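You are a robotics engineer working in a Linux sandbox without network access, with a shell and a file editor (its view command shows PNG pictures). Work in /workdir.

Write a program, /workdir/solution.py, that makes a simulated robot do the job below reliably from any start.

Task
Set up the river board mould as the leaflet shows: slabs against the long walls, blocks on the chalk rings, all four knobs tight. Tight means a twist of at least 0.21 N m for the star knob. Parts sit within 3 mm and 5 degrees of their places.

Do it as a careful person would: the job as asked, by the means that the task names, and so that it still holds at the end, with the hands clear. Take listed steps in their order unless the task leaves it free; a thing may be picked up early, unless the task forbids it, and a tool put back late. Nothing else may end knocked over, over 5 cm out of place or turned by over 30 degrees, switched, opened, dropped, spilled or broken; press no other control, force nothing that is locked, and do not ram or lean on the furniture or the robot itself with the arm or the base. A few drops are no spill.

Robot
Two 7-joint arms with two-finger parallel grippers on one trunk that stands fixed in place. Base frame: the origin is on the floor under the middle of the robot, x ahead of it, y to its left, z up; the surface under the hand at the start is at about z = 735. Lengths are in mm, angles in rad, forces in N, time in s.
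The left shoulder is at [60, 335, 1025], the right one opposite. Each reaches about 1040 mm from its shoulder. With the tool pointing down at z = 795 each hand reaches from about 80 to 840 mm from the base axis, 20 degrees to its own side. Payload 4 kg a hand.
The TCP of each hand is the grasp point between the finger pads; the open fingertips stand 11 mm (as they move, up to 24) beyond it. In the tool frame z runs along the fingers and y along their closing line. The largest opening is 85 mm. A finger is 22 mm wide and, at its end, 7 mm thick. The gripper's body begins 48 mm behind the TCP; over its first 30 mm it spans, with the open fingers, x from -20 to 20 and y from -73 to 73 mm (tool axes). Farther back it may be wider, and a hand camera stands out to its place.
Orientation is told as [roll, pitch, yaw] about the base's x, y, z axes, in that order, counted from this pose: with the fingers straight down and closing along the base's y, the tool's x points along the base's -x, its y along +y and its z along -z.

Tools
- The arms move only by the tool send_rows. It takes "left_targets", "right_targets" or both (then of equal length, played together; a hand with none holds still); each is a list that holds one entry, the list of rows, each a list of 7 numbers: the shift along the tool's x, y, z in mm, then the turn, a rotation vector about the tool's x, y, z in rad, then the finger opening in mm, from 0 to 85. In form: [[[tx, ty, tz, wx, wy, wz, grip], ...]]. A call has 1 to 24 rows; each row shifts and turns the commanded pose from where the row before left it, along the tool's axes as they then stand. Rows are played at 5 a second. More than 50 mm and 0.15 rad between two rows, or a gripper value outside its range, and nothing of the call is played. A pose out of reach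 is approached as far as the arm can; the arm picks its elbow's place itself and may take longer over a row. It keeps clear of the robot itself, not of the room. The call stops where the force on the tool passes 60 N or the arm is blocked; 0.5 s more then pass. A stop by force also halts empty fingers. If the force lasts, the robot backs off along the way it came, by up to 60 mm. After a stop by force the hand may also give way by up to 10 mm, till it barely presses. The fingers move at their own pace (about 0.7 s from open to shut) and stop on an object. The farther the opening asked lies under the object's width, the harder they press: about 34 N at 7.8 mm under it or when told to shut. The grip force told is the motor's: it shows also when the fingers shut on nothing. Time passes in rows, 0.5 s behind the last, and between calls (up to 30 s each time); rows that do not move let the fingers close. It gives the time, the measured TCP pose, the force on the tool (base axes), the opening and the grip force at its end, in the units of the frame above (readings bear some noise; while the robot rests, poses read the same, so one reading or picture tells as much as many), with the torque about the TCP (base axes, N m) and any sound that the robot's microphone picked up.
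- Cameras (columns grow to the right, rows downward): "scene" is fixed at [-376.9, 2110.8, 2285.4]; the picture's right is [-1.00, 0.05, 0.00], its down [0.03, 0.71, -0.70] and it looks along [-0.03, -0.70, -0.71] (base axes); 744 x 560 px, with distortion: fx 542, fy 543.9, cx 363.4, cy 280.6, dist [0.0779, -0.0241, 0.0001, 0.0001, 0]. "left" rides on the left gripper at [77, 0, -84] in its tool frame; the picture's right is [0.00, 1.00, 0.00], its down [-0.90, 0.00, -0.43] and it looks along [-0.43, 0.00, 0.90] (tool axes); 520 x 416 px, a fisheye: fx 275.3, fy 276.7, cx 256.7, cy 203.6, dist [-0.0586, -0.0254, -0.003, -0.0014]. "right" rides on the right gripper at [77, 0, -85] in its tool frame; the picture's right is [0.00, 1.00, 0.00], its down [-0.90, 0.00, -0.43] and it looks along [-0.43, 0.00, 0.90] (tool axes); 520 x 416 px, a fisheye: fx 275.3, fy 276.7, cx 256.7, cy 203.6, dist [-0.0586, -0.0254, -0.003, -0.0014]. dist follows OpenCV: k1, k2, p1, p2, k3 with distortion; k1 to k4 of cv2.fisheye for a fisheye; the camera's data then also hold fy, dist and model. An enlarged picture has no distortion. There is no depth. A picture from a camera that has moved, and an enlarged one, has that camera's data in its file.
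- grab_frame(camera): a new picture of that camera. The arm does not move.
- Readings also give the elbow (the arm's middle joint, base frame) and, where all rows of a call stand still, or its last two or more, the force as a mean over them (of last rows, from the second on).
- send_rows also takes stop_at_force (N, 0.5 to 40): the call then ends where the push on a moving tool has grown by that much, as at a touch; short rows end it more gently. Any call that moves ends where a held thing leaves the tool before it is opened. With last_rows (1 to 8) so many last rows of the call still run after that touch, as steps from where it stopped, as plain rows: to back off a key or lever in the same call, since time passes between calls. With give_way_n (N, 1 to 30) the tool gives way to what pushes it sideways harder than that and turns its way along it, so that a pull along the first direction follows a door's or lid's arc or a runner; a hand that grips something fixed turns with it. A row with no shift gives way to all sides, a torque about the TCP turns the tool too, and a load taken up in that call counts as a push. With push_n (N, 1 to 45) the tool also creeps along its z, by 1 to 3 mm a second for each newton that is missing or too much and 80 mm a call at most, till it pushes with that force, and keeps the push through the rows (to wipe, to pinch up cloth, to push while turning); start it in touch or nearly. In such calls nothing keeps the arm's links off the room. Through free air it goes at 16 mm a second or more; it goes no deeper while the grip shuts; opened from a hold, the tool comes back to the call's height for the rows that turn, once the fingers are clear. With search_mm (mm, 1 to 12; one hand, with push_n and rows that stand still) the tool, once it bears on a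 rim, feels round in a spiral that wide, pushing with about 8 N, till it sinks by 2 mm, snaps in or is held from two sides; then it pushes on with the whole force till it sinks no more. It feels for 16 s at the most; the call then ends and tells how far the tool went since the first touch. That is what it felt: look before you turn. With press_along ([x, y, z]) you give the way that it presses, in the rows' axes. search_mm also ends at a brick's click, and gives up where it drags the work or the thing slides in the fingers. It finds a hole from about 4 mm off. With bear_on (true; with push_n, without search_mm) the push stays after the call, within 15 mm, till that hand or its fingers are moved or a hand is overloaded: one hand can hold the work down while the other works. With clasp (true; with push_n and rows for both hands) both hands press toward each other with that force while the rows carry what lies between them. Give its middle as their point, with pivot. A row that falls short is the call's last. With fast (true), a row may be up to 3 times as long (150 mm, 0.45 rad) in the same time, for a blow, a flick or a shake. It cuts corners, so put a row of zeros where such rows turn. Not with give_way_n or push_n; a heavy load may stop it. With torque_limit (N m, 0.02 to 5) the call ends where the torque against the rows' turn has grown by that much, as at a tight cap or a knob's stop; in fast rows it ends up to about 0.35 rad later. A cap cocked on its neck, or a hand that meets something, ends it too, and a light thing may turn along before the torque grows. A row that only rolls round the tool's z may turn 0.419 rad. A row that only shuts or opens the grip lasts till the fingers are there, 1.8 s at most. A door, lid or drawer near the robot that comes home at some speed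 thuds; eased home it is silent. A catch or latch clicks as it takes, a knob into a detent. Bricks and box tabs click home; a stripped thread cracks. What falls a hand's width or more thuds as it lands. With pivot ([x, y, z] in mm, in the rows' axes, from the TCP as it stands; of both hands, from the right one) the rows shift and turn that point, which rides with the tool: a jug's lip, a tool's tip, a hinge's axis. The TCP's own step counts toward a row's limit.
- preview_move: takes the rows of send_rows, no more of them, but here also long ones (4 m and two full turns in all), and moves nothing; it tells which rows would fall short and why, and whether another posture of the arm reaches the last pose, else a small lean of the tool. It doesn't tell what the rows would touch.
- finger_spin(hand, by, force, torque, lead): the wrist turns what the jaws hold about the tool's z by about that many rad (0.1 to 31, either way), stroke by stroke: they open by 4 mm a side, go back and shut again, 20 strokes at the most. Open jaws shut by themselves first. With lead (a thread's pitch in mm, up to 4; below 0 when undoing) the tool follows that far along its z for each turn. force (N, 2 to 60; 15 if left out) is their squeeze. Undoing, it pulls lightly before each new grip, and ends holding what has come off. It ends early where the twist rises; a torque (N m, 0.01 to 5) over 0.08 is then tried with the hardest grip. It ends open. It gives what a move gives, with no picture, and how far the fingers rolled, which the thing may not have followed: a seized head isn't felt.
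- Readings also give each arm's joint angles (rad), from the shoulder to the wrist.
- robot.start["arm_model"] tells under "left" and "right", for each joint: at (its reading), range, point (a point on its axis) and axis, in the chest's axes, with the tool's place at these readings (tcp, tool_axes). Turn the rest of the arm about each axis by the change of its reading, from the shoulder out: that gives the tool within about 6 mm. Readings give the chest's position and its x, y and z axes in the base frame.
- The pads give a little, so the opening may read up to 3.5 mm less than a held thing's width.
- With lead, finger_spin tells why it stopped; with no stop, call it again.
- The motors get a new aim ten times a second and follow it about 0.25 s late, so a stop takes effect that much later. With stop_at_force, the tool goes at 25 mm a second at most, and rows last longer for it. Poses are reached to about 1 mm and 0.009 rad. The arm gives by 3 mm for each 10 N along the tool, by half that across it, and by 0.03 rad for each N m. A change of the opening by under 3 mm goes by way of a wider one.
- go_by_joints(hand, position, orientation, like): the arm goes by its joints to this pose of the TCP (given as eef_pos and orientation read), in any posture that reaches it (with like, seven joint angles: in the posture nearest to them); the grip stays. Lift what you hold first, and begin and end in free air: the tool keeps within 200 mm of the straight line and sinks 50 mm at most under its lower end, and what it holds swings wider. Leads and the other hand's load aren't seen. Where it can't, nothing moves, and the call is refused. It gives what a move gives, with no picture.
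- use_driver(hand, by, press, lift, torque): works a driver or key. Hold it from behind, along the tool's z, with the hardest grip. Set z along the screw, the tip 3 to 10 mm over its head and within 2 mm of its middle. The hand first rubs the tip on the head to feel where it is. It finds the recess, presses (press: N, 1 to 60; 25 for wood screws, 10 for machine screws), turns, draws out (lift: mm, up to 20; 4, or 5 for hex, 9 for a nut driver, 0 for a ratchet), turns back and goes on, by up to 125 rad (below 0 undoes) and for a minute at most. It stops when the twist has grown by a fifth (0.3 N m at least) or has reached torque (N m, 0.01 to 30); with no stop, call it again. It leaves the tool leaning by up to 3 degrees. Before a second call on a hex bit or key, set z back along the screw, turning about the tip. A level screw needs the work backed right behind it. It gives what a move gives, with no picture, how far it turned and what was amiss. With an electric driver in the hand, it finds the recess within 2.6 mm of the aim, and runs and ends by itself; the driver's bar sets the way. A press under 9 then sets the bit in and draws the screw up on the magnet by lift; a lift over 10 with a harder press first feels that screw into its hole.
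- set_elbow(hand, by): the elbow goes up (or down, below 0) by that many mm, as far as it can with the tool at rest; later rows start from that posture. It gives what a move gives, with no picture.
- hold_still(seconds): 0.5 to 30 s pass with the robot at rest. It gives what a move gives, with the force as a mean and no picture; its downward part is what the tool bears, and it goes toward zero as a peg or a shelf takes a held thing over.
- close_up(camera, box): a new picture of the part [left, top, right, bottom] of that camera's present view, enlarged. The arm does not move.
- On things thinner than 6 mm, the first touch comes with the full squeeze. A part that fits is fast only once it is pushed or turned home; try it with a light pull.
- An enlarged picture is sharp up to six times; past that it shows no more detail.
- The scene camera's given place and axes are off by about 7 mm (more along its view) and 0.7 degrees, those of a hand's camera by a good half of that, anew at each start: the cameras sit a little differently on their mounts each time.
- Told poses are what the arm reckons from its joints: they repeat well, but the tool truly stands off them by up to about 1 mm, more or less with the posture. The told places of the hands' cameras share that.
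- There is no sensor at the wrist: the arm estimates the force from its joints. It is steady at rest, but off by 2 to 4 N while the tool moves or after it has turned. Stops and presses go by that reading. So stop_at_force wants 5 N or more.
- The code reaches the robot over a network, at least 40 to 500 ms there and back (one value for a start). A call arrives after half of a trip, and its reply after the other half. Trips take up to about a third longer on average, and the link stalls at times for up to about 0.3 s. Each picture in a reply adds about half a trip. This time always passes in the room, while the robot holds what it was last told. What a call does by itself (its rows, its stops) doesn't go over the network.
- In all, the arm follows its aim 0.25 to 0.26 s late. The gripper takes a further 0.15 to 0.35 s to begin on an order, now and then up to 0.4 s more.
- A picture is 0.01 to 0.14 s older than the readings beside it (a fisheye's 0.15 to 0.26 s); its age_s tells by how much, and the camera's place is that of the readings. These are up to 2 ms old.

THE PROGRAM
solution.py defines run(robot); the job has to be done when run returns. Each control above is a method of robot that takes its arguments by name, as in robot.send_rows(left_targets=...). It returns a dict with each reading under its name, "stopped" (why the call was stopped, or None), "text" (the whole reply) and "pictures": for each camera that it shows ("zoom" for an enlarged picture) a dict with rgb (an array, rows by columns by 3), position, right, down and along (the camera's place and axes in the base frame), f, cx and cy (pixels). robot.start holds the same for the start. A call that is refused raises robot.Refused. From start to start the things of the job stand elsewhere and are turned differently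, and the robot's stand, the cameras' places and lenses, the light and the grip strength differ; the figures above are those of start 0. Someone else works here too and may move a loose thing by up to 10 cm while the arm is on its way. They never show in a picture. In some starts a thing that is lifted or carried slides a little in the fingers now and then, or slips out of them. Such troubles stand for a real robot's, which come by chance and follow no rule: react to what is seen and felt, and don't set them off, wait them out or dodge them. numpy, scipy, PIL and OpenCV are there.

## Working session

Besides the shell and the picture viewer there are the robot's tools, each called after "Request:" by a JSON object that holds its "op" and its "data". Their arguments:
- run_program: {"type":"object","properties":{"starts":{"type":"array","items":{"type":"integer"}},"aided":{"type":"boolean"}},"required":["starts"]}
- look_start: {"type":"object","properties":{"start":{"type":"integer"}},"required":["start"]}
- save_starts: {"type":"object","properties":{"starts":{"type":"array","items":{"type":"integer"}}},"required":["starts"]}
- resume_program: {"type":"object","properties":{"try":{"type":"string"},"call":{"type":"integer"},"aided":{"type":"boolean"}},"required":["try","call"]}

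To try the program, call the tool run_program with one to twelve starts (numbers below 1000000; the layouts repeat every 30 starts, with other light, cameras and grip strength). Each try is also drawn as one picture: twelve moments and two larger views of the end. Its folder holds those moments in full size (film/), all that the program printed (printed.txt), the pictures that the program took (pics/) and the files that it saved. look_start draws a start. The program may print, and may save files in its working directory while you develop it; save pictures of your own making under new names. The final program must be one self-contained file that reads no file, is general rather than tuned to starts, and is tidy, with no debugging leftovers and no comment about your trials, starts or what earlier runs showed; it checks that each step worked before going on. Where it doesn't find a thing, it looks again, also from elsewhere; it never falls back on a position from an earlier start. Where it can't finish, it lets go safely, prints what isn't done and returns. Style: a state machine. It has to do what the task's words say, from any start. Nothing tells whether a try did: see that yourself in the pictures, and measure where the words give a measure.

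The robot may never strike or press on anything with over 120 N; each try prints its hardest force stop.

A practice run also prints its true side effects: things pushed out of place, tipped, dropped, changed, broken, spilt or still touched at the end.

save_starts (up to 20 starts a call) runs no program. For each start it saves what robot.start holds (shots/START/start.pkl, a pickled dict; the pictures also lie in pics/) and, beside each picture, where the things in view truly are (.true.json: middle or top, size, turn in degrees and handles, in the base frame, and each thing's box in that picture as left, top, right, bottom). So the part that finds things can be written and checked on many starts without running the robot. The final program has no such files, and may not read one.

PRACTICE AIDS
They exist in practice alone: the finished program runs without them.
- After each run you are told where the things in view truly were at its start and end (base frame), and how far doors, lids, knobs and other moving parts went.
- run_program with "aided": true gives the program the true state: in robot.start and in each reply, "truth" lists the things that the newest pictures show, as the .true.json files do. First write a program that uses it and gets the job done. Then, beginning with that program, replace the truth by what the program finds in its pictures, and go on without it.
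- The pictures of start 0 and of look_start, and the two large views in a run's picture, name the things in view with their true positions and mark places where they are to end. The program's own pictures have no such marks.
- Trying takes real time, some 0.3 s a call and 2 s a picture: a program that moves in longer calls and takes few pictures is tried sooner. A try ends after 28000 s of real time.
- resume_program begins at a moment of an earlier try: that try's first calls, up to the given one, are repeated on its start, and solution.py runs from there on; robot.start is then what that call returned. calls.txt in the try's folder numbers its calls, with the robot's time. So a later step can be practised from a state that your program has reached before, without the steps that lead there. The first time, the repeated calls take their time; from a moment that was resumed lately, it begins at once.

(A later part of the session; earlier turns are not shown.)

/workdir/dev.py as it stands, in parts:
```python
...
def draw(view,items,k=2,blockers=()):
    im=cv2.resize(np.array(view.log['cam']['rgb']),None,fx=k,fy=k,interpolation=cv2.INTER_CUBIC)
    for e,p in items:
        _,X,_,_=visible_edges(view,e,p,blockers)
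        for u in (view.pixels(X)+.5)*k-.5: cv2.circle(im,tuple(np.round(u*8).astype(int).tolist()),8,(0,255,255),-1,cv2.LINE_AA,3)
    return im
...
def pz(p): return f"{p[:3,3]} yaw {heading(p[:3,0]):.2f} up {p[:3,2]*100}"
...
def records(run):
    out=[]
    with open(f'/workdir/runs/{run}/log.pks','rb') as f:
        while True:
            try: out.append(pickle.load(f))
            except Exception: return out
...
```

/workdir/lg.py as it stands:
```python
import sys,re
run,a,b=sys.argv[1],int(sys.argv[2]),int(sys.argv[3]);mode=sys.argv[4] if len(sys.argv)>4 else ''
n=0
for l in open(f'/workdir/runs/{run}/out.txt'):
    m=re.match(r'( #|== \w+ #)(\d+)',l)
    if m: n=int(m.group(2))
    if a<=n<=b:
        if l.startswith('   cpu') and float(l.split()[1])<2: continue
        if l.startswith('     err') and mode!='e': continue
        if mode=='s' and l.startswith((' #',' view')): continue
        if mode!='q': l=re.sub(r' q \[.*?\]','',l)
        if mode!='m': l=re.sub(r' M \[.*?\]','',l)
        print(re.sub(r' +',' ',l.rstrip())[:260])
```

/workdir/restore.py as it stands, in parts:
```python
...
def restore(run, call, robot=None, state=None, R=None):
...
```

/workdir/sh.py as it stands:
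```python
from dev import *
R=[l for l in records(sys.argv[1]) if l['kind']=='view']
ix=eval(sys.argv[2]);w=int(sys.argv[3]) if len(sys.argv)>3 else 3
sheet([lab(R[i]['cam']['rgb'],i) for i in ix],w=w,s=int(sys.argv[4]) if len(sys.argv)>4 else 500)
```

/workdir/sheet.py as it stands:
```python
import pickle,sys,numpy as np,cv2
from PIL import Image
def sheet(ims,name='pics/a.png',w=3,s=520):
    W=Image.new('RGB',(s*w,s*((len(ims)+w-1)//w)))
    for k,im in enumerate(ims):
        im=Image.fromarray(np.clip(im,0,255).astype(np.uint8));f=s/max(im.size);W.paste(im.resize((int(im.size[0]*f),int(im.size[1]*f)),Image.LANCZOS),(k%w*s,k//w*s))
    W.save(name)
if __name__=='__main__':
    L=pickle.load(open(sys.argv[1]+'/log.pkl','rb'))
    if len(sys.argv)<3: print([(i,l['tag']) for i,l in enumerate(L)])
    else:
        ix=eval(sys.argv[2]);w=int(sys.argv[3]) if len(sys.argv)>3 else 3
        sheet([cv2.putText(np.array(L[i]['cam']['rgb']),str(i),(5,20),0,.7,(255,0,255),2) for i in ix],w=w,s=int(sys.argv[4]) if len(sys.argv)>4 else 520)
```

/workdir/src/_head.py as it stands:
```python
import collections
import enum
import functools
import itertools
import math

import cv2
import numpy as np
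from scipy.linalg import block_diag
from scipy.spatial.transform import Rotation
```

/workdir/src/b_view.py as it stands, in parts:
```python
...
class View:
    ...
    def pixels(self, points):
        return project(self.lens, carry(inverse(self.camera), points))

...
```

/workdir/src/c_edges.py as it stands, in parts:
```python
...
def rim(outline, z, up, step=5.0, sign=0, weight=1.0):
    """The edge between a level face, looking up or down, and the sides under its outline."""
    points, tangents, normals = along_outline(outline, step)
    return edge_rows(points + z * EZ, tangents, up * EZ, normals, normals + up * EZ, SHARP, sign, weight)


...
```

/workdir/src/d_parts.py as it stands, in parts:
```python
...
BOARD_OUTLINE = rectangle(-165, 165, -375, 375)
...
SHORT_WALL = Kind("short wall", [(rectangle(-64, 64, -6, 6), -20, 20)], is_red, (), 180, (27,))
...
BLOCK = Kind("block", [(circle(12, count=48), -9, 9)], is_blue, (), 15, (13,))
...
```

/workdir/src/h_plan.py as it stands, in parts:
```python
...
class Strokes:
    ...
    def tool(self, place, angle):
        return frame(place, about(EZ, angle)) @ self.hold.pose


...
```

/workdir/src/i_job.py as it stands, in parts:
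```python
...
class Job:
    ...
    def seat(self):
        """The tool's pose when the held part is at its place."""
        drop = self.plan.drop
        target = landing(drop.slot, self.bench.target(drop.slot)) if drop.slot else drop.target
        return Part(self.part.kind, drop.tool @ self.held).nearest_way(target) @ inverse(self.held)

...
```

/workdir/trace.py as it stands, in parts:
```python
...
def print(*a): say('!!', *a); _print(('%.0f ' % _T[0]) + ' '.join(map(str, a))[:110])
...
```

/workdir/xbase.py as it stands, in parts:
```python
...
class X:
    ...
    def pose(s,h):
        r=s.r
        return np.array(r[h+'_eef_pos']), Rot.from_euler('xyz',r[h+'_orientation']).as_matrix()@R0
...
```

```bash
cd /workdir; python lg.py 016_start5 125 300 s | grep -v "^== \(GRASP\|CARRY\|APPROACH\|RELEASE\)" | awk '!seen[$0]++' | cut -c1-170 | head -120
```

```text
 short wall [ -1.43 -109.19 66.21] yaw 0.3 up [ -0. -0.18 100. ] r0.96 None | plate [530.63 -3.61 769. ] yaw -0.0 up [
 short wall [ 0.21 -109.02 19.81] yaw -0.3 up [ -0.2 -0.07 100. ] r0.96 None | plate [530.63 -3.61 769. ] yaw -0.0 up [
== CHECK #127 t 246
 short wall [ -1.03 -108.7 20. ] yaw -0.5 up [ -0. 0.01 100. ] r0.93 right short wall | plate [530.63 -3.61 769. ] yaw -0.0 up [
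== CHOOSE #128 t 246
 plan slab [ 510.33 -312.17 764. ] yaw -0.0 up [ -0. 0. 100.] r0.77 right cost 1.5 hold [15. 1.15 18.62] lean 0 open 48/64/52 far slab
 plan slab [ 510.31 -312.55 764. ] yaw -0.1 up [ -0. -0. 100.] r0.82 right cost 1.1 hold [15. 1.15 18.62] lean 0 open 48/64/52 far slab
 slab [ -20.58 -309.38 -4.93] yaw -0.5 up [ -0.08 0.42 100. ] r0.82 None | plate [530.63 -3.61 769. ] yaw -0.0 up [
== ALIGN #138 t 269
 held shift [ 0.17 -0.14 0.05] turn [ 0.02 -0.05 -0.26] r0.96
 held shift [-0.08 0.09 -0.01] turn [ 0. -0. 0.01] r0.94
 slab [20.2 -0.71 55.78] yaw 89.6 up [ -0.26 -0.08 100. ] r0.94 None | plate [529.9 -4.33 769. ] yaw 0.0 up [ 0
== INSERT #143 t 273
 slab [19.75 0.29 11.26] yaw 90.2 up [ 0.34 0.52 100. ] r0.94 None | plate [529.9 -4.33 769. ] yaw 0.0 up [ 0
== CHECK #146 t 281
 slab [19.43 0.56 11. ] yaw 90.1 up [ -0. 0.01 100. ] r0.85 None | plate [529.9 -4.33 769. ] yaw 0.0 up [ 0
== CHOOSE #147 t 281
 plan slab [549.33 -3.76 780. ] yaw 90.1 up [ -0. 0. 100.] r0.85 right cost 1.1 hold [15. 1.15 18.62] lean 0 open 48/64/52 far slab
== SLIDE #147 t 281
 slab [37. 0.56 11. ] yaw 90.0 up [ 0. -0. 100.] r0.85 None | plate [529.9 -4.33 769. ] yaw 0.0 up [ 0
== CHECK #154 t 294
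 slab [36.86 0.27 11. ] yaw 90.0 up [ -0. 0.01 100. ] r0.84 far slab | plate [529.9 -4.33 769. ] yaw 0.0 up [ 0
== CHOOSE #155 t 294
 plan slab [ 510.16 -231.83 763.99] yaw 0.3 up [ 0. 0. 100.] r0.73 right cost 5.6 hold [-39.13 -4. 25.12] lean -20 open 38/54/42 near slab
 plan slab [ 509.91 -232.47 764. ] yaw -0.1 up [ -0. -0. 100.] r0.90 right cost 5.2 hold [-39.13 -4. 25.12] lean -20 open 38/54/42 near slab
 slab [ -20.24 -228.83 -4.85] yaw -0.1 up [-0. -1.11 99.99] r0.90 None | plate [529.9 -4.33 769. ] yaw 0.0 up [ 0
== ALIGN #164 t 313
 held shift [ 0.81 0.23 -0.02] turn [-0.14 -0.02 0.15] r0.97
 held shift [-0.02 0.02 -0.08] turn [ 0.03 -0.04 0.07] r0.98
 slab [-19.25 0.21 56.3 ] yaw -90.3 up [ -0.25 0.6 100. ] r0.98 None | plate [530.12 -4.5 769. ] yaw 0.1 up [ 0
== INSERT #168 t 317
 slab [-18.65 -0.1 11.46] yaw -90.3 up [ -0.73 0.2 100. ] r0.98 None | plate [530.12 -4.5 769. ] yaw 0.1 up [ 0
== CHECK #171 t 324
 slab [-18.78 -0.2 11. ] yaw -90.4 up [ -0. 0.01 100. ] r0.92 None | plate [530.12 -4.5 769. ] yaw 0.1 up [ 0
== CHOOSE #172 t 324
 plan slab [511.34 -4.73 780. ] yaw -90.3 up [ -0. -0. 100.] r0.92 right cost 5.2 hold [-39.13 -4. 25.12] lean -20 open 38/54/42 near slab
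== SLIDE #172 t 324
 slab [-37. -0.2 11. ] yaw -90.0 up [ 0. -0. 100.] r0.92 None | plate [530.12 -4.5 769. ] yaw 0.1 up [ 0
== CHECK #180 t 342
 slab [-38.15 -0.77 11. ] yaw -90.2 up [ -0. 0.01 100. ] r0.88 near slab | plate [530.12 -4.5 769. ] yaw 0.1 up [ 0
== CHOOSE #181 t 342
 plan block [410.91 131.61 761.99] yaw -0.2 up [ 0. 0. 100.] r0.84 right cost 0.7 hold [ 0. 0. 20.3] lean 0 open 24/40/32 near right block
 plan block [410.28 130.68 761.99] yaw 0.7 up [ 0. 0. 100.] r0.79 right cost 0.6 hold [ 0. 0. 20.3] lean 0 open 24/40/32 near right block
 block [-120.4 134.9 -7.03] yaw 0.5 up [ -0.17 -0.09 100. ] r0.79 None | plate [530.12 -4.5 769. ] yaw 0.1 up [ 0
== ALIGN #188 t 358
 held shift [-1.75 0.24 2.85] turn [-0.03 3.16 0. ] r0.96
 held shift [-0.05 0.08 -0.03] turn [-0.04 -0.05 -0. ] r0.94
 block [-42.7 -55.44 54.87] yaw 60.1 up [ -0.42 0.14 100. ] r0.94 None | plate [530.19 -4.45 769. ] yaw 0.0 up [ 0
== INSERT #193 t 362
 block [-42.68 -55.54 28.56] yaw 60.1 up [ -0.52 0.14 100. ] r0.94 None | plate [530.19 -4.45 769. ] yaw 0.0 up [ 0
== CHECK #196 t 368
 block [-40.39 -55.4 31. ] yaw 57.6 up [ 0. 0.01 100. ] r0.86 None | plate [530.19 -4.45 769. ] yaw 0.0 up [ 0
== CHOOSE #197 t 368
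 plan block [489.84 -59.88 800. ] yaw 57.7 up [ 0. 0. 100.] r0.86 right cost 0.6 hold [ 0. 0. 20.3] lean 0 open 24/40/34 near right block
 plan block [489.77 -60.05 800. ] yaw 57.7 up [ 0. 0. 100.] r0.78 right cost 0.5 hold [ 0. 0. 20.3] lean 0 open 24/40/34 near right block
 block [-40.46 -55.62 31.01] yaw 57.9 up [ 0.02 0.51 100. ] r0.78 None | plate [530.19 -4.45 769. ] yaw 0.0 up [ 0
== ALIGN #204 t 380
 held shift [-1.93 0.39 3. ] turn [ 0.03 3.29 -0. ] r0.96
 held shift [ 0.05 -0.25 -0.05] turn [ 0.1 -0.07 -0.02] r0.93
 block [-43.1 -55.48 55.7 ] yaw 60.2 up [ 0.07 -0.01 100. ] r0.93 None | plate [530.01 -4.16 769. ] yaw 0.1 up [ 0
== INSERT #209 t 384
 block [-43.05 -55.49 28.69] yaw 60.3 up [ -0.13 -0.01 100. ] r0.93 None | plate [530.01 -4.16 769. ] yaw 0.1 up [ 0
== CHECK #212 t 389
 block [-40.6 -55.41 31. ] yaw 57.2 up [ 0. 0.01 100. ] r0.86 near right block | plate [530.01 -4.16 769. ] yaw 0.1 up [ 0
== CHOOSE #213 t 389
 plan block [396.07 -85.54 761.99] yaw -1.2 up [ 0. -0. 100.] r0.77 right cost 0.7 hold [ 0. 0. 20.3] lean 0 open 24/40/34 near left block
 plan block [395.92 -86.34 761.99] yaw -3.4 up [ 0.01 -0. 100. ] r0.89 right cost 0.6 hold [ 0. 0. 20.3] lean 0 open 24/40/34 near left block
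 block [-134.17 -82.11 -7. ] yaw -3.4 up [ 0.03 0.41 100. ] r0.89 None | plate [530.01 -4.16 769. ] yaw 0.1 up [ 0
== ALIGN #220 t 404
 held shift [-1.82 0.29 2.47] turn [ 0.02 3.48 -0. ] r0.95
 held shift [-0.26 0.11 -0.01] turn [-0.17 -0.1 0.03] r0.92
 block [-44.11 54.83 54.46] yaw 0.1 up [-0.3 0.97 99.99] r0.92 None | plate [530.85 -4.54 769. ] yaw 0.1 up [ 0
== INSERT #225 t 408
 block [-43.62 55.38 29.14] yaw 0.1 up [ -0.7 0.27 100. ] r0.92 None | plate [530.85 -4.54 769. ] yaw 0.1 up [ 0
== CHECK #228 t 413
 block [-41.42 55.09 31. ] yaw 1.6 up [ 0. 0.01 100. ] r0.85 None | plate [530.85 -4.54 769. ] yaw 0.1 up [ 0
== CHOOSE #229 t 413
 plan block [489.37 50.49 800.01] yaw 1.7 up [ 0. 0. 100.] r0.85 right cost 0.6 hold [ 0. 0. 20.3] lean 0 open 24/40/34 near left block
 plan block [489.02 50.58 800. ] yaw -5.0 up [ 0. 0. 100.] r0.79 right cost 0.6 hold [ 0. 0. 20.3] lean 0 open 24/40/34 near left block
 block [-41.77 55.19 31. ] yaw -4.9 up [ 0.06 0.71 100. ] r0.79 None | plate [530.85 -4.54 769. ] yaw 0.1 up [ 0
== ALIGN #236 t 426
 held shift [-1.71 -0.07 2.58] turn [ 0.07 3.46 -0.01] r0.97
 held shift [-0.24 0.69 -0.01] turn [ 0.09 -0.08 -0. ] r0.93
 block [-44.2 54.54 55.32] yaw 0.2 up [ -0.29 -0.06 100. ] r0.93 None | plate [530.75 -4.47 769. ] yaw 0.0 up [ 0
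== INSERT #241 t 430
 block [-44.3 55.13 29.22] yaw 0.2 up [ -0.29 -0.06 100. ] r0.93 None | plate [530.75 -4.47 769. ] yaw 0.0 up [ 0
== CHECK #244 t 435
 block [-41.59 55.4 31. ] yaw 2.6 up [ 0. 0.01 100. ] r0.87 near left block | plate [530.75 -4.47 769. ] yaw 0.0 up [ 0
== CHOOSE #245 t 435
 plan block [386.19 26.39 761.99] yaw -7.4 up [ 0. -0. 100.] r0.82 right cost 0.7 hold [ 0. 0. 20.3] lean 0 open 24/40/34 far right block
 plan block [386.22 25.23 761.99] yaw -3.3 up [ 0.01 0. 100. ] r0.87 right cost 0.7 hold [ 0. 0. 20.3] lean 0 open 24/40/34 far right block
 block [-144.58 30.14 -7.01] yaw -3.3 up [ -0.08 0.4 100. ] r0.87 None | plate [530.75 -4.47 769. ] yaw 0.0 up [ 0
== ALIGN #252 t 450
 held shift [-3.24 -0.2 3.93] turn [ 0.02 2.61 -0. ] r0.98
 held shift [-0.12 0.46 -0.11] turn [-0.04 0.07 0. ] r0.94
 block [ 40.92 -54.72 55.8 ] yaw -14.8 up [ -0.47 0.35 100. ] r0.94 None | plate [530.94 -4.53 769. ] yaw 0.1 up [ 0
== INSERT #258 t 455
 block [ 41.81 -55.02 27.82] yaw -15.3 up [ 0.43 0.05 100. ] r0.94 None | plate [530.94 -4.53 769. ] yaw 0.1 up [ 0
== CHECK #261 t 460
 block [ 44.92 -55.21 31. ] yaw -15.1 up [ 0. 0.01 100. ] r0.85 None | plate [530.94 -4.53 769. ] yaw 0.1 up [ 0
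== CHOOSE #262 t 460
 plan block [ 385.66 -151.51 761.99] yaw -2.0 up [ 0. 0. 100.] r0.79 right cost 0.8 hold [ 0. 0. 20.3] lean 0 open 24/40/34 far right block
 plan block [ 386.06 -151.74 761.99] yaw -4.8 up [ 0.01 0. 100. ] r0.89 right cost 0.7 hold [ 0. 0. 20.3] lean 0 open 24/40/36 far left block
 block [-145.21 -146.32 -6.99] yaw -4.9 up [ 0.01 0.01 100. ] r0.89 None | plate [530.94 -4.53 769. ] yaw 0.1 up [ 0
== ALIGN #269 t 476
 held shift [-2.86 0.09 3.57] turn [ 0.07 2.77 -0.01] r0.94
 held shift [ 0.04 0.35 -0.03] turn [-0.13 0.05 0.02] r0.91
 block [42.52 55.08 54.61] yaw -0.2 up [ -0.42 0.43 100. ] r0.91 None | plate [530.94 -4.64 769. ] yaw 0.1 up [ 0
== INSERT #274 t 480
 block [42.21 54.95 28.25] yaw -0.3 up [ 0.48 0.13 100. ] r0.91 None | plate [530.94 -4.64 769. ] yaw 0.1 up [ 0
== CHECK #277 t 485
 block [45.55 55.33 31. ] yaw -1.9 up [ 0. 0.01 100. ] r0.87 None | plate [530.94 -4.64 769. ] yaw 0.1 up [ 0
== CHOOSE #278 t 485
 plan block [576. -59.63 800. ] yaw -14.9 up [ 0. -0. 100.] r0.85 right cost 1.5 hold [ 0. 0. 20.3] lean 0 open 24/40/34 far right block
 plan block [576.26 -59.4 800.01] yaw -16.2 up [ 0. 0. 100.] r0.85 right cost 2.8 hold [ 0. 0. 20.3] lean 0 open 24/40/34 far right block
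 block [ 45.24 -54.92 31.01] yaw -16.6 up [ 0. 0.01 100. ] r0.85 None | plate [530.94 -4.64 769. ] yaw 0.1 up [ 0
== ALIGN #285 t 498
 held shift [-3.09 0.31 3.96] turn [ 0.03 2.99 -0.01] r0.95
 held shift [-0.36 -0.15 -0.08] turn [-0.02 0. -0. ] r0.95
 block [ 41.54 -55.03 55.16] yaw -15.2 up [ -0.12 -0.01 100. ] r0.95 None | plate [530.84 -4.48 769. ] yaw 0.1 up [ 0
```

```bash
cd /workdir; python lg.py 016_start0 78 135 | awk '!seen[$0]++' | cut -c1-200 | head -100; head -c 1500 runs/016_start0/printed.txt; ls runs/016_start0
```

```text
 #78 175.7 grip<release l [647.7, -24.8, 803.7] [0.005, -0.001, 1.568] F [1.0, 0.1, 0.8] gap 20.5 0.1
 #79 178.1 go<rise l [647.8, -25.3, 874.6] [0.003, -0.001, 1.568] F [-0.4, 0.6, -0.5] gap 20.5 0.0
 long wall [68.14 0.41 20.21] yaw 90.3 up [ 0.53 0.09 100. ] r0.94 None | plate [579.51 -54.65 769. ] yaw -0.7 up [
== CHECK #79 t 178
 view 33 look_at<check l fisheye
 long wall [67.66 0.57 20. ] yaw 90.1 up [ -0. -0.01 100. ] r0.85 far long wall | plate [579.51 -54.65 769. ] yaw -0.7 up [
== CHOOSE #80 t 178
 plan short wall [588.25 217.1 773. ] yaw 12.0 up [ 0. -0. 100.] r0.70 left cost 1.1 hold [ 0. 0. 17.3] lean 0 open 12/28/24 left short wall
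== APPROACH #80 t 178
 #81 184.1 go<travel l [586.3, 216.7, 837.1] [-0.007, -0.001, -2.927] F [1.1, 1.4, 1.6] gap 28.4 0.1
 view 34 look_at<approach l fisheye
 plan short wall [588.93 217.68 773. ] yaw 11.3 up [ 0. 0. 100.] r0.97 left cost 0.6 hold [ 0. 0. 17.3] lean 0 open 12/28/24 left short wall
== GRASP #82 t 184
 #83 185.5 go<settle l [587.7, 217.7, 837.6] [-0.007, 0.0, -2.936] F [1.1, 0.5, 2.0] gap 28.4 0.0
 #84 186.4 go<settle l [588.8, 217.8, 836.3] [0.002, -0.003, -2.946] F [0.4, 1.3, 1.5] gap 28.4 0.1
 #85 189.3 grasp<<module> l [588.8, 217.1, 790.1] [0.002, -0.003, -2.944] F [0.6, 0.1, -2.9] gap 28.4 0.0
 #86 190.8 grip<grasp l [588.8, 217.2, 790.0] [0.002, -0.003, -2.944] F [0.4, 0.4, -2.9] gap 11.9 33.5
 view 35 grasp<<module> l fisheye
 #88 192.9 go<grasp l [588.0, 217.6, 819.9] [0.002, -0.003, -2.946] F [-1.1, 0.1, -2.6] gap 11.9 34.0
 short wall [ 6.4 270.99 4.03] yaw 11.4 up [ -0.02 0.05 100. ] r0.97 None | plate [579.51 -54.65 769. ] yaw -0.7 up [
== CARRY #88 t 193
 #89 196.4 go<travel l [580.1, 53.3, 887.5] [0.004, -0.005, -3.14] F [-0.2, 0.4, -3.2] gap 11.9 33.9
== ALIGN #89 t 196
 view 36 align<<module> l fisheye
 held shift [ 0.44 -0.15 0. ] turn [-0.01 -0.01 -0.09] r0.97
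 #91 198.8 go<align l [579.4, 53.2, 852.5] [0.002, -0.007, -3.131] F [0.2, 0.0, -1.4] gap 11.9 33.9
 view 37 align<<module> l fisheye
 held shift [-0.4 0.2 -0.01] turn [ 0.02 0.01 -0. ] r0.98
 #93 200.2 go<settle l [579.5, 53.1, 852.7] [0.002, -0.005, -3.131] F [0.1, 0.0, -1.4] gap 11.9 33.7
 short wall [ -0.19 107.78 66.52] yaw 0.6 up [ 0.39 0.05 100. ] r0.98 None | plate [578.73 -55.65 769. ] yaw -0.6 up [
== INSERT #93 t 200
 #94 203.7 sink<insert l [578.7, 52.6, 806.1] [0.004, -0.004, -3.131] F [-1.0, 0.8, 0.5] gap 11.9 33.8
== RELEASE #94 t 204
 #95 205.0 grip<release l [578.3, 52.4, 804.5] [0.002, -0.004, -3.131] F [-0.4, 0.2, -2.3] gap 24.1 0.0
 #96 207.4 go<rise l [579.3, 52.4, 875.4] [0.004, -0.004, -3.131] F [-0.7, -0.5, -2.4] gap 24.1 0.1
 short wall [ -0.83 107.15 20.12] yaw 0.6 up [ 0.09 0.24 100. ] r0.98 None | plate [578.73 -55.65 769. ] yaw -0.6 up [
== CHECK #96 t 207
 view 38 look_at<check l fisheye
 short wall [ -1.71 107.52 20. ] yaw 0.6 up [ -0. -0.01 100. ] r0.95 left short wall | plate [578.73 -55.65 769. ] yaw -0.6 up [
== CHOOSE #97 t 207
 plan short wall [437.94 223.52 773. ] yaw -0.4 up [ 0. -0. 100.] r0.74 right cost 1.5 hold [ 0. 0. 17.3] lean 0 open 12/28/24 right short wall
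== APPROACH #97 t 207
 #98 212.3 go<travel l [480.5, 470.6, 999.6] [0.002, 0.002, 1.569] F [-0.5, -0.9, -1.7] gap 24.1 0.2
 #99 218.7 go<travel r [437.6, 222.9, 835.2] [-0.002, -0.004, -0.009] F [0.0, 0.4, 0.3] gap 28.1 0.1
 #100 219.6 go<travel r [437.4, 223.1, 835.6] [-0.002, -0.004, -0.009] F [-0.2, 0.3, -0.1] gap 28.1 0.1
 view 39 look_at<approach r fisheye
 plan short wall [440.18 223.15 773. ] yaw -0.4 up [ 0. -0. 100.] r0.89 right cost 0.6 hold [ 0. 0. 17.3] lean 0 open 12/28/24 right short wall
== GRASP #101 t 220
 #102 221.0 go<settle r [439.7, 223.1, 835.3] [-0.002, -0.004, -0.009] F [-0.4, 1.5, -0.1] gap 28.1 0.0
 #103 223.9 grasp<<module> r [440.2, 222.7, 789.1] [-0.002, -0.004, -0.009] F [0.9, -1.5, 0.3] gap 28.1 0.3
 #104 225.5 grip<grasp r [440.0, 222.8, 789.1] [-0.002, -0.004, -0.009] F [1.1, -1.6, 0.1] gap 11.9 33.6
 view 40 grasp<<module> r fisheye
 #106 227.5 go<grasp r [439.6, 222.7, 819.3] [-0.002, -0.004, -0.009] F [1.1, -2.1, -1.4] gap 11.9 33.6
 short wall [-141.15 277.1 4.02] yaw 0.2 up [ 0.01 1.26 99.99] r0.89 None | plate [578.73 -55.65 769. ] yaw -0.6 up [
== CARRY #106 t 228
 #107 233.0 go<travel r [561.0, -120.6, 885.7] [0.0, -0.005, -2.781] F [-2.9, 2.6, 0.1] gap 11.9 34.0
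 #108 235.4 go<travel r [576.3, -165.0, 885.8] [0.003, -0.002, -3.138] F [-2.8, 1.4, 0.3] gap 11.9 34.1
== ALIGN #108 t 235
 view 41 align<<module> r fisheye
 held shift [-3.27 -0.37 10.6 ] turn [-0.02 -9.71 -0.21] r0.97
!! ALIGN: the plate is not where it was
 short wall [ -4.89 -109.16 90.09] yaw -178.9 up [16.66 -0.51 98.6 ] r0.97 None | plate [578.73 -55.65 769. ] yaw -0.6 up [
== RECOVER #109 t 235
 #110 237.7 go<recover r [576.8, -164.9, 906.2] [0.003, -0.002, -3.138] F [-2.4, 1.6, -1.1] gap 11.9 34.0
== CARRY #110 t 238
 #111 240.4 go<travel r [576.8, -165.0, 906.1] [0.003, -0.002, -3.138] F [-2.4, 1.9, -0.9] gap 11.9 34.0
== ALIGN #111 t 240
 view 42 align<<module> r fisheye
 held shift [-0.21 0.19 0. ] turn [ 0.01 -0. 0.03] r0.97
 short wall [ -4.6 -109.35 110.39] yaw -178.9 up [16.66 -0.54 98.6 ] r0.97 None | plate [578.73 -55.65 769. ] yaw -0.6 up [
== RECOVER #112 t 240
 #113 241.8 go<recover r [576.8, -165.0, 906.1] [0.003, -0.002, -3.138] F [-2.5, 1.8, -0.8] gap 11.9 33.3
== CARRY #113 t 242
 #114 244.7 go<travel r [576.8, -165.0, 906.1] [0.003, -0.002, -3.138] F [-2.5, 1.9, -0.8] gap 11.9 34.0
== ALIGN #114 t 245
 view 43 align<<module> r fisheye
 held shift [-0.02 -0.02 0. ] turn [ 0. -0. -0.06] r0.97
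 short wall [ -4.62 -109.33 110.39] yaw -178.8 up [16.67 -0.53 98.6 ] r0.97 None | plate [578.73 -55.65 769. ] yaw -0.6 up [
== RECOVER #115 t 245
 #116 246.1 go<recover r [576.8, -165.0, 906.1] [0.003, -0.002, -3.138] F [-2.5, 1.9, -0.7] gap 11.9 34.0
== SET_DOWN #116 t 246
== CARRY #116 t 246
 #117 250.4 go<travel r [419.9, 104.6, 906.3] [-0.002, -0.002, 3.136] F [-2.5, -1.2, -1.9] gap 11.9 33.5
== ALIGN #117 t 250
 view 44 align<<module> r fisheye
 held shift [-0.1 0.05 0. ] turn [ 0. -0. 0.01] r0.97
 #119 253.5 go<align r [418.8, 104.4, 823.0] [0.012, 0.166, 3.137] F [-1.5, 0.9, -1.2] gap 11.9 33.9
 view 45 align<<module> r fisheye
 held shift [0.28 0.25 0. ] turn [ 0.01 -0. 0.09] r0.93
 #121 254.9 go<settle r [418.7, 104.3, 822.8] [0.012, 0.166, 3.137] F [-1.5, 1.0, -1.2] gap 11.9 33.9
 #122 255.8 go<settle r [418.8, 105.9, 824.0] [0.012, 0.166, 3.137] F [-2.0, 0.7, -1.6] gap 11.9 33.9
 short wall [-160.52 158.06 27.08] yaw -179.5 up [ -0.06 0.08 100. ] r0.93 None | plate [578.73 -55.65 769. ] yaw -0.6 up [
== INSERT #122 t 256
 #123 257.3 sink<insert r [419.6, 106.4, 821.4] [0.013, 0.157, 3.137] F [0.8, 0.1, 0.5] gap 11.9 34.0 stopped in row 4 (right hand): the force on the tool changed by as much as was asked; the commande
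!! INSERT: the short wall did not go down
== RECOVER #123 t 257
 #124 259.9 go<recover r [420.0, 106.0, 897.5] [0.012, 0.166, 3.128] F [-0.5, 0.4, -0.4] gap 11.9 34.1
== CARRY #124 t 260
 #125 262.9 go<travel r [420.1, 105.0, 907.7] [-0.002, -0.002, 3.135] F [0.3, 1.3, 1.3] gap 11.9 34.0
== ALIGN #125 t 263
235 ALIGN: the plate is not where it was
240 ALIGN: the plate is not where it was
245 ALIGN: the plate is not where it was
257 INSERT: the short wall did not go down
269 INSERT: the short wall did not go down
282 INSERT: the short wall did not go down
296 INSERT: the short wall did not go down
308 INSERT: the short wall did not go down
321 INSERT: the short wall did not go down
335 INSERT: the short wall did not go down
348 INSERT: the short wall did not go down
361 INSERT: the short wall did not go down
374 INSERT: the short wall did not go down
387 INSERT: the short wall did not go down
400 INSERT: the short wall did not go down
414 INSERT: the short wall did not go down
427 INSERT: the short wall did not go down
441 INSERT: the short wall did not go down
454 INSERT: the short wall did not go down
467 INSERT: the short wall did not go down
480 INSERT: the short wall did not go down
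493 INSERT: the short wall did not go down
506 INSERT: the short wall did not go down
520 INSERT: the short wall did not go down
533 INSERT: the short wall did not go down
545 INSERT: the short wall did not go down
558 INSERT: the short wall did not go down
572 INSERT: the short wall did not go down
585 INSERT: the short wall did not go down
597 INSERT: the short wall did not go down
602 Not done: right short wall, near slab, far slab, near right block, near left block, far right block, far left 
real 672 cpu 43 calls 315 pics 98
calls.txt
film
film.png
log.pks
out.txt
pics
printed.txt
solution.py
```

```bash
cd /workdir; grep -A1 -E "^ #(98|99|100|106|107|108) " runs/016_start0/out.txt | cut -c1-330; python sh.py 016_start0 "[38,39,40,41,44,45]" 3 500; sed -n 106,109p runs/016_start0/calls.txt | cut -c1-300
```

```text
 #98 212.3 go<travel l [480.5, 470.6, 999.6] [0.002, 0.002, 1.569] F [-0.5, -0.9, -1.7] M [0.02, -0.14, -0.01] gap 24.1 0.2 q [-0.69  0.41 -0.53  1.55  0.21  1.24  1.7 ] 
     err [ 0.5  0.6 -0.4] [-0.11  0.11 -0.1 ] 18
 #99 218.7 go<travel r [437.6, 222.9, 835.2] [-0.002, -0.004, -0.009] F [0.0, 0.4, 0.3] M [-0.14, 0.01, 0.11] gap 28.1 0.1 q [ 0.72  1.2  -0.92  0.76  0.85  1.44  1.83] 
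 #100 219.6 go<travel r [437.4, 223.1, 835.6] [-0.002, -0.004, -0.009] F [-0.2, 0.3, -0.1] M [-0.11, -0.03, 0.12] gap 28.1 0.1 q [ 0.72  1.2  -0.92  0.76  0.85  1.44  1.83] 
     err [-0.54 -0.42 -0.55] [-0.12 -0.23 -0.11] 25
--
 #106 227.5 go<grasp r [439.6, 222.7, 819.3] [-0.002, -0.004, -0.009] F [1.1, -2.1, -1.4] M [0.19, 0.21, -0.19] gap 11.9 33.6 q [ 0.71  1.23 -0.93  0.78  0.87  1.42  1.82] 
     err [-0.58 -0.45 -1.  ] [-0.12 -0.23 -0.07] 5
--
 #107 233.0 go<travel r [561.0, -120.6, 885.7] [0.0, -0.005, -2.781] F [-2.9, 2.6, 0.1] M [-0.17, -0.14, -0.01] gap 11.9 34.0 q [ 0.13  0.75 -0.48  1.37  0.36  1.11 -0.3 ] 
 #108 235.4 go<travel r [576.3, -165.0, 885.8] [0.003, -0.002, -3.138] F [-2.8, 1.4, 0.3] M [0.07, -0.12, -0.01] gap 11.9 34.1 q [ 0.09  0.73 -0.39  1.38  0.29  1.09 -0.52] 
     err [-1.41 -0.67 -0.63] [-0.17  0.11 -0.09] 32
106 227.5 s send_rows
107 233.0 s send_rows
108 235.4 s send_rows
109 235.6 s grab_frame
```

View /workdir/pics/a.png

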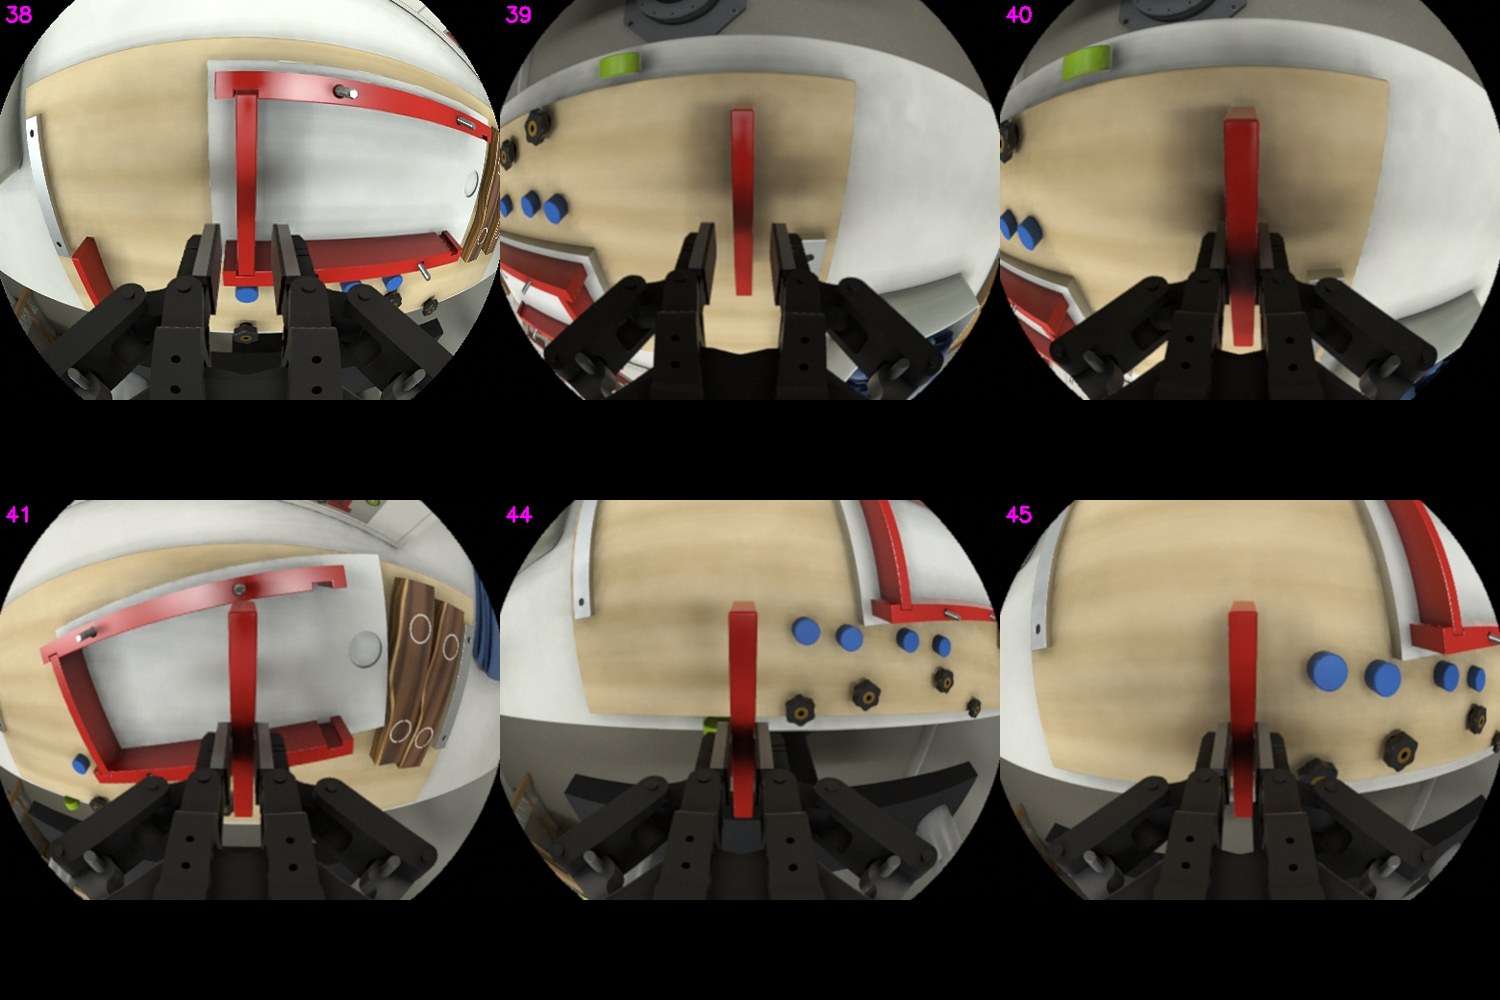

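```bash
cd /workdir; cat > t19.py <<'E'
from dev import *
run='016_start5';R=records(run)
ims=[]
for call in (188,252):
    job,state,rec=restore(run,call,state='ALIGN',R=R);n=rec['views']
    for k in (0,2):
        v=job.view_no(n+k);pose=v.tool@job.held
        im=draw(v,[(BLOCK.edges,pose)],k=6 if k==0 else 2)
        c=((v.pixels(pose[:3,3][None])[0]+.5)*(6 if k==0 else 2)).astype(int);h=260
        raw=cv2.resize(np.array(v.log['cam']['rgb']),None,fx=6 if k==0 else 2,fy=6 if k==0 else 2,interpolation=cv2.INTER_CUBIC)
        for i in (im,raw): ims.append((255*(i[max(0,c[1]-h):c[1]+h,max(0,c[0]-h):c[0]+h]/255)**.6).astype(np.uint8))
        print(v.rgb.shape,v.lens['f'],job.held[:3,3],v.gap)
sheet(ims,w=4,s=400)
E
python t19.py
```

```text
(416, 520, 3) 275.3 [ 0.08 -0.   19.21] 24.0
(520, 520, 3) 698.7 [ 0.08 -0.   19.21] 24.0
(416, 520, 3) 275.3 [ 1.16  0.   19.91] 24.0
(520, 520, 3) 710.2 [ 1.16  0.   19.91] 24.0
```

View /workdir/pics/a.png

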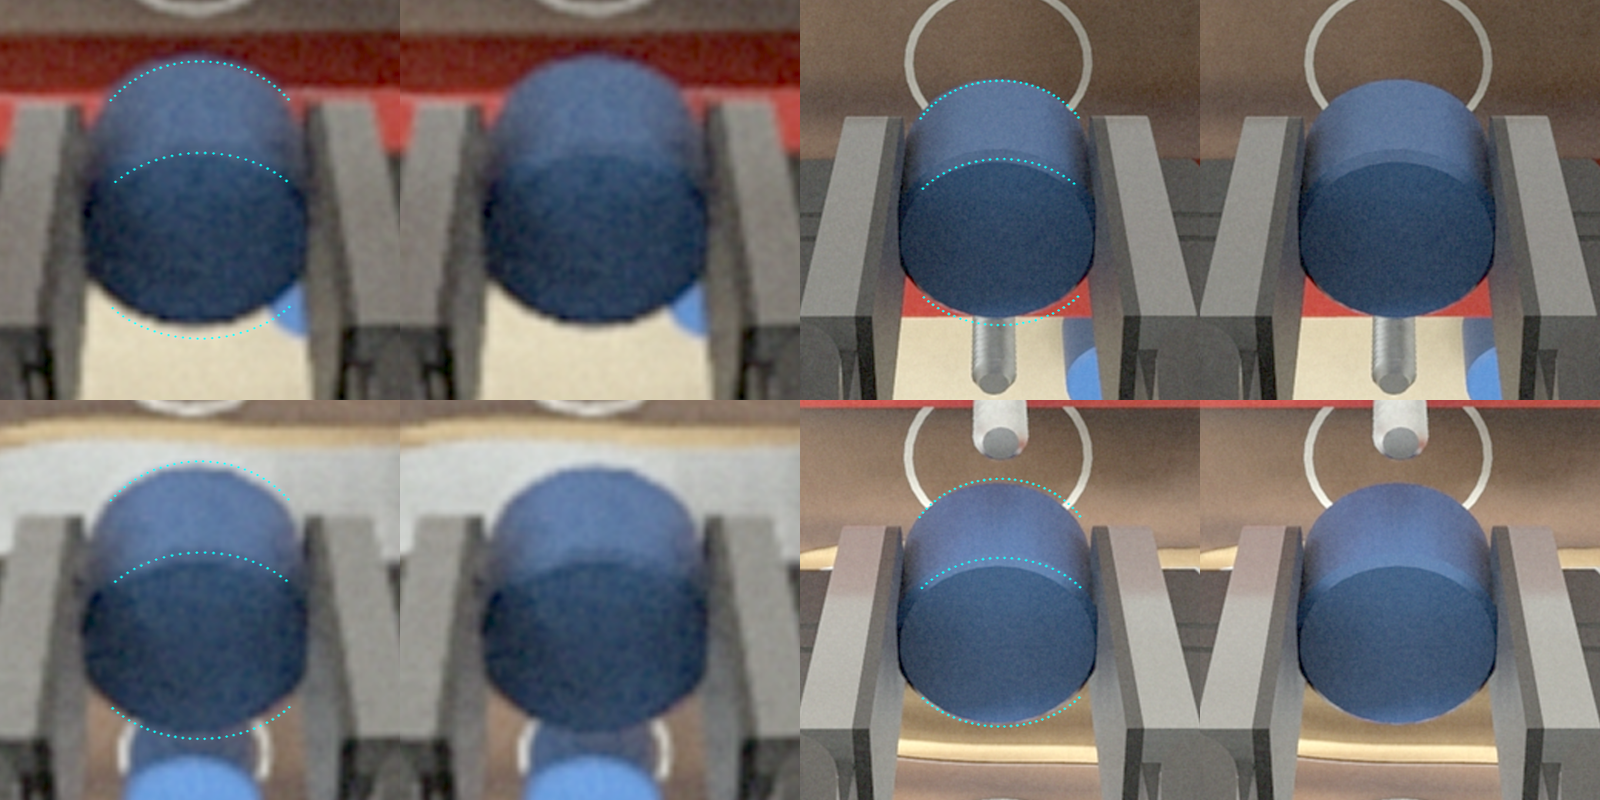

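```bash
cd /workdir; grep -A1 -E "^ #(119|121|122|123|130|131|132|133) " runs/016_start0/out.txt | cut -c1-520; python lg.py 016_start13 170 260 s | grep -v "^== \(GRASP\|CARRY\|APPROACH\|RELEASE\)" | awk '!seen[$0]++' | cut -c1-110 | head -30; python lg.py 016_start1 86 112 | grep -E "short wall|insert|held" | awk '!seen[$0]++' | cut -c1-170 | head -20;  python lg.py 016_start1 0 86 s| grep -A1 "== CHECK" | cut -c1-120
```

```text
 #119 253.5 go<align r [418.8, 104.4, 823.0] [0.012, 0.166, 3.137] F [-1.5, 0.9, -1.2] M [0.27, -0.1, 0.14] gap 11.9 33.9 q [ 0.8   0.79 -0.27  1.48  0.45  0.86 -1.28] 
     err [-0.84 -0.68 -0.97] [-0.08 -0.03  0.23] 10
--
 #121 254.9 go<settle r [418.7, 104.3, 822.8] [0.012, 0.166, 3.137] F [-1.5, 1.0, -1.2] M [0.26, -0.16, 0.15] gap 11.9 33.9 q [ 0.8   0.79 -0.27  1.48  0.45  0.86 -1.28] 
     err [-0.66 -1.05 -1.13] [-0.05 -0.03  0.14] 1
 #122 255.8 go<settle r [418.8, 105.9, 824.0] [0.012, 0.166, 3.137] F [-2.0, 0.7, -1.6] M [0.14, -0.32, 0.09] gap 11.9 33.9 q [ 0.8   0.79 -0.27  1.47  0.45  0.86 -1.28] 
     err [-0.56  0.55  0.07] [-0.05 -0.03  0.14] 1
--
 #123 257.3 sink<insert r [419.6, 106.4, 821.4] [0.013, 0.157, 3.137] F [0.8, 0.1, 0.5] M [0.06, 0.18, -0.14] gap 11.9 34.0 q [ 0.8   0.8  -0.27  1.47  0.44  0.86 -1.27] stopped in row 4 (right hand): the force on the tool changed by as much as was asked; the commanded pose now lies on the row's line, as far along as the tool got
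     err [ 0.24  1.05 24.47] [-0.11  0.49  0.13] 8
--
 #130 269.0 sink<insert r [420.1, 105.5, 819.9] [0.008, 0.159, 3.128] F [-0.3, -1.5, -0.8] M [0.33, -0.13, -0.02] gap 11.9 34.0 q [ 0.81  0.8  -0.26  1.48  0.43  0.85 -1.27] stopped in row 4 (right hand): the force on the tool changed by as much as was asked; the commanded pose now lies on the row's line, as far along as the tool got
     err [ 1.15  0.55 23.03] [ 0.13  0.38 -0.17] 8
--
 #131 271.5 go<recover r [419.4, 105.7, 896.4] [0.007, 0.166, 3.126] F [-0.4, -1.5, -0.7] M [0.18, -0.02, -0.25] gap 11.9 33.5 q [ 0.8   0.69 -0.28  1.4   0.38  1.02 -1.22] 
     err [ 0.45  0.75 -0.47] [ 0.18 -0.02 -0.27] 9
--
 #132 274.4 go<travel r [420.8, 106.0, 907.5] [0.0, -0.003, 3.133] F [-0.8, -0.7, -0.8] M [0.07, -0.18, 0.02] gap 11.9 34.0 q [ 0.69  0.75 -0.35  1.25  0.26  1.19 -1.06] 
     err [0.51 1.08 0.43] [ 0.    0.17 -0.33] 11
 slab [20.06 -0.85 11.64] yaw 90.1 up [ 0.37 0.28 100. ] r0.94 None | plate [530.29 45.2 769. ] yaw -0.2 up [ 
== CHECK #170 t 353
 slab [20.36 -1.02 11. ] yaw 90.5 up [ 0.01 0.01 100. ] r0.82 None | plate [530.29 45.2 769. ] yaw -0.2 up [ -
== CHOOSE #171 t 353
 plan slab [550.65 44.1 780. ] yaw 90.3 up [ 0. 0. 100.] r0.82 left cost 5.5 hold [77.83 -1. 25.08] lean 10 op
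== SLIDE #171 t 353
 slab [37. -1.02 11. ] yaw 90.0 up [ 0. -0. 100.] r0.82 None | plate [530.29 45.2 769. ] yaw -0.2 up [ -
== CHECK #178 t 371
 slab [38.02 0.72 11. ] yaw 90.2 up [ 0.01 0. 100. ] r0.76 far slab | plate [530.29 45.2 769. ] yaw -0.2 up [ 
== CHOOSE #179 t 371
 plan block [400.27 33.96 761.99] yaw 0.1 up [ 0. -0. 100.] r0.75 left cost 0.7 hold [ 0. 0. 20.3] lean 0 open
 plan block [400.47 34.18 761.98] yaw 0.3 up [ -0. -0. 100.] r0.77 left cost 0.6 hold [ 0. 0. 20.3] lean 0 ope
 block [-129.85 -11.49 -7. ] yaw 0.2 up [ 0.01 0.01 100. ] r0.77 None | plate [530.29 45.2 769. ] yaw -0.2 up 
== ALIGN #187 t 389
 held shift [-0.83 -0.83 3.6 ] turn [-0.01 4.12 -0. ] r0.96
 held shift [-0.3 0.23 -0.1 ] turn [ 0.12 -0.08 -0.01] r0.93
 block [-42.06 52.98 55.01] yaw 89.8 up [ -0.04 0.21 100. ] r0.93 None | plate [530.97 45.06 769. ] yaw -0.1 u
== INSERT #192 t 394
 block [-41.76 53.91 28.31] yaw 89.8 up [ -0.04 0.11 100. ] r0.93 None | plate [530.97 45.06 769. ] yaw -0.1 u
== CHECK #195 t 400
 block [-38.47 54.06 31. ] yaw 91.4 up [ 0.01 0.01 100. ] r0.87 None | plate [530.97 45.06 769. ] yaw -0.1 up 
== CHOOSE #196 t 400
 plan block [492.6 99.2 800. ] yaw 91.3 up [ 0. -0. 100.] r0.87 left cost 0.6 hold [ 0. 0. 20.3] lean 0 open 2
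 plan block [492.45 99.2 800. ] yaw 92.3 up [ 0. -0. 100.] r0.85 left cost 0.5 hold [ 0. 0. 20.3] lean 0 open 
 block [-38.6 53.33 31. ] yaw 92.1 up [ 0.02 -0.29 100. ] r0.85 None | plate [530.97 45.06 769. ] yaw -0.1 up 
== ALIGN #203 t 413
 held shift [-2. -0.89 3.45] turn [-0.06 4.29 0.01] r0.98
 held shift [-0.42 0.23 -0.07] turn [ 0.01 -0.12 0.01] r0.93
 block [-41.98 53.34 55.67] yaw 89.8 up [ 0.34 0.11 100. ] r0.93 None | plate [530.89 45.22 769. ] yaw -0.2 up
== INSERT #208 t 418
 short wall [ 18.72 278.18 3.97] yaw -0.3 up [ 0.02 -0.33 100. ] r0.97 None | plate [528.85 -4.03 769. ] yaw -0.4 up [ -
 held shift [-1.9 0.07 -0.58] turn [ 0.01 -5.72 0.1 ] r0.96
 held shift [-0.09 0.07 -0. ] turn [0. 0. 0.08] r0.96
 short wall [ 0.02 107.2 65.3 ] yaw -0.4 up [ 0.1 -0.66 100. ] r0.96 None | plate [527.99 -4.89 769. ] yaw -0.3 up [
 #96 191.2 sink<insert l [529.7, 101.7, 844.1] [0.0, 0.112, -3.14] F [-0.4, 0.6, -0.9] gap 12.0 40.1 stopped in row 6 (left hand): the force on the tool changed by as muc
 #97 197.6 press<insert l [527.7, 104.4, 835.2] [0.003, 0.112, 3.134] F [0.3, 0.5, -0.4] gap 12.0 39.6 the left tool went since the first touch: [-2.2, 2.5, -6.9] | stopp
 #98 199.6 sink<insert l [527.9, 104.0, 820.9] [0.004, 0.103, 3.133] F [-1.7, -1.5, -0.4] gap 12.0 39.2 stopped in row 7 (left hand): the force on the tool changed by as 
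!! INSERT: the short wall did not go down
 held shift [1.61 0.01 5.38] turn [ 0. 10.42 0.08] r0.89
 held shift [-0.09 -0.3 0. ] turn [ 0.04 -0. -0.02] r0.87
 short wall [ 1.32 107.85 66.03] yaw 0.4 up [ -0.07 -0.45 100. ] r0.87 None | plate [528.11 -4.79 769. ] yaw -0.3 up [
 #105 211.3 sink<insert l [533.2, 102.4, 810.0] [-0.004, -0.08, -3.135] F [-0.3, 0.2, 3.6] gap 12.0 39.7
 short wall [ 1.76 107.45 19.34] yaw 0.3 up [ 0.23 -0.44 100. ] r0.87 None | plate [528.11 -4.79 769. ] yaw -0.3 up [
 short wall [ 1.79 107.51 20. ] yaw 0.1 up [ -0. 0.01 100. ] r0.93 left short wall | plate [528.11 -4.79 769. ] yaw -0.3 up [
 plan short wall [359.1 334.46 772.99] yaw 84.0 up [ 0. -0. 100.] r0.86 left cost 1.3 hold [ 0. 0. 17.3] lean 0 open 12/28/24 right short wall
 plan short wall [358.7 334.17 773. ] yaw 84.0 up [ 0. 0. 100.] r0.96 left cost 0.9 hold [ 0. 0. 17.3] lean 0 open 12/28/24 right short wall
== CHECK #63 t 141
 long wall [-68.3 -0.85 20. ] yaw -90.0 up [ 0. 0.01 100. ] r0.79 near long wall | plate [529.2 -5.54 769. ] yaw -0.4 up
--
== CHECK #81 t 170
 long wall [68.6 -0.92 20. ] yaw 90.0 up [ 0. 0.01 100. ] r0.85 far long wall | plate [528.85 -4.03 769. ] yaw -0.4 up [
```

```bash
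cd /workdir; ls runs/016_start0/film; python - <<'E'
from dev import *
run='016_start0';R=records(run)
job,state,rec=restore(run,117,state='ALIGN',R=R);n=rec['views']
job2,_,_=restore(run,122,state='INSERT',R=R)
ims=[]
for k in (0,1):
    v=job.view_no(n+k);pose=v.tool@job2.held;print(pz(pose), pz(job2.held))
    ims.append(draw(v,[(SHORT_WALL.edges,pose),(rim(BOARD_OUTLINE,0,1,10),job.bench.board)],k=2))
print(pz(job2.seat()),pz(job2.plan.drop.target))
sheet(ims,w=2,s=900)
E
```

```text
00_0s.png
01_22s.png
02_48s.png
03_75s.png
04_123s.png
05_152s.png
06_200s.png
07_250s.png
08_317s.png
09_396s.png
10_489s.png
11_602s.png
[415.39 105.48 880.02] yaw 179.99 up [17.06 -1.23 98.53] [-3.52  0.13 26.72] yaw 179.64 up [ 16.47   1.09 -98.63]
[419.08 104.61 796.19] yaw 179.82 up [  0.47   0.35 100.  ] [-3.52  0.13 26.72] yaw 179.64 up [ 16.47   1.09 -98.63]
[419.36 105.35 799.93] yaw -0.41 up [ 16.46  -1.22 -98.63] [420.29 104.92 773.  ] yaw -0.16 up [ -0.  -0. 100.]
```

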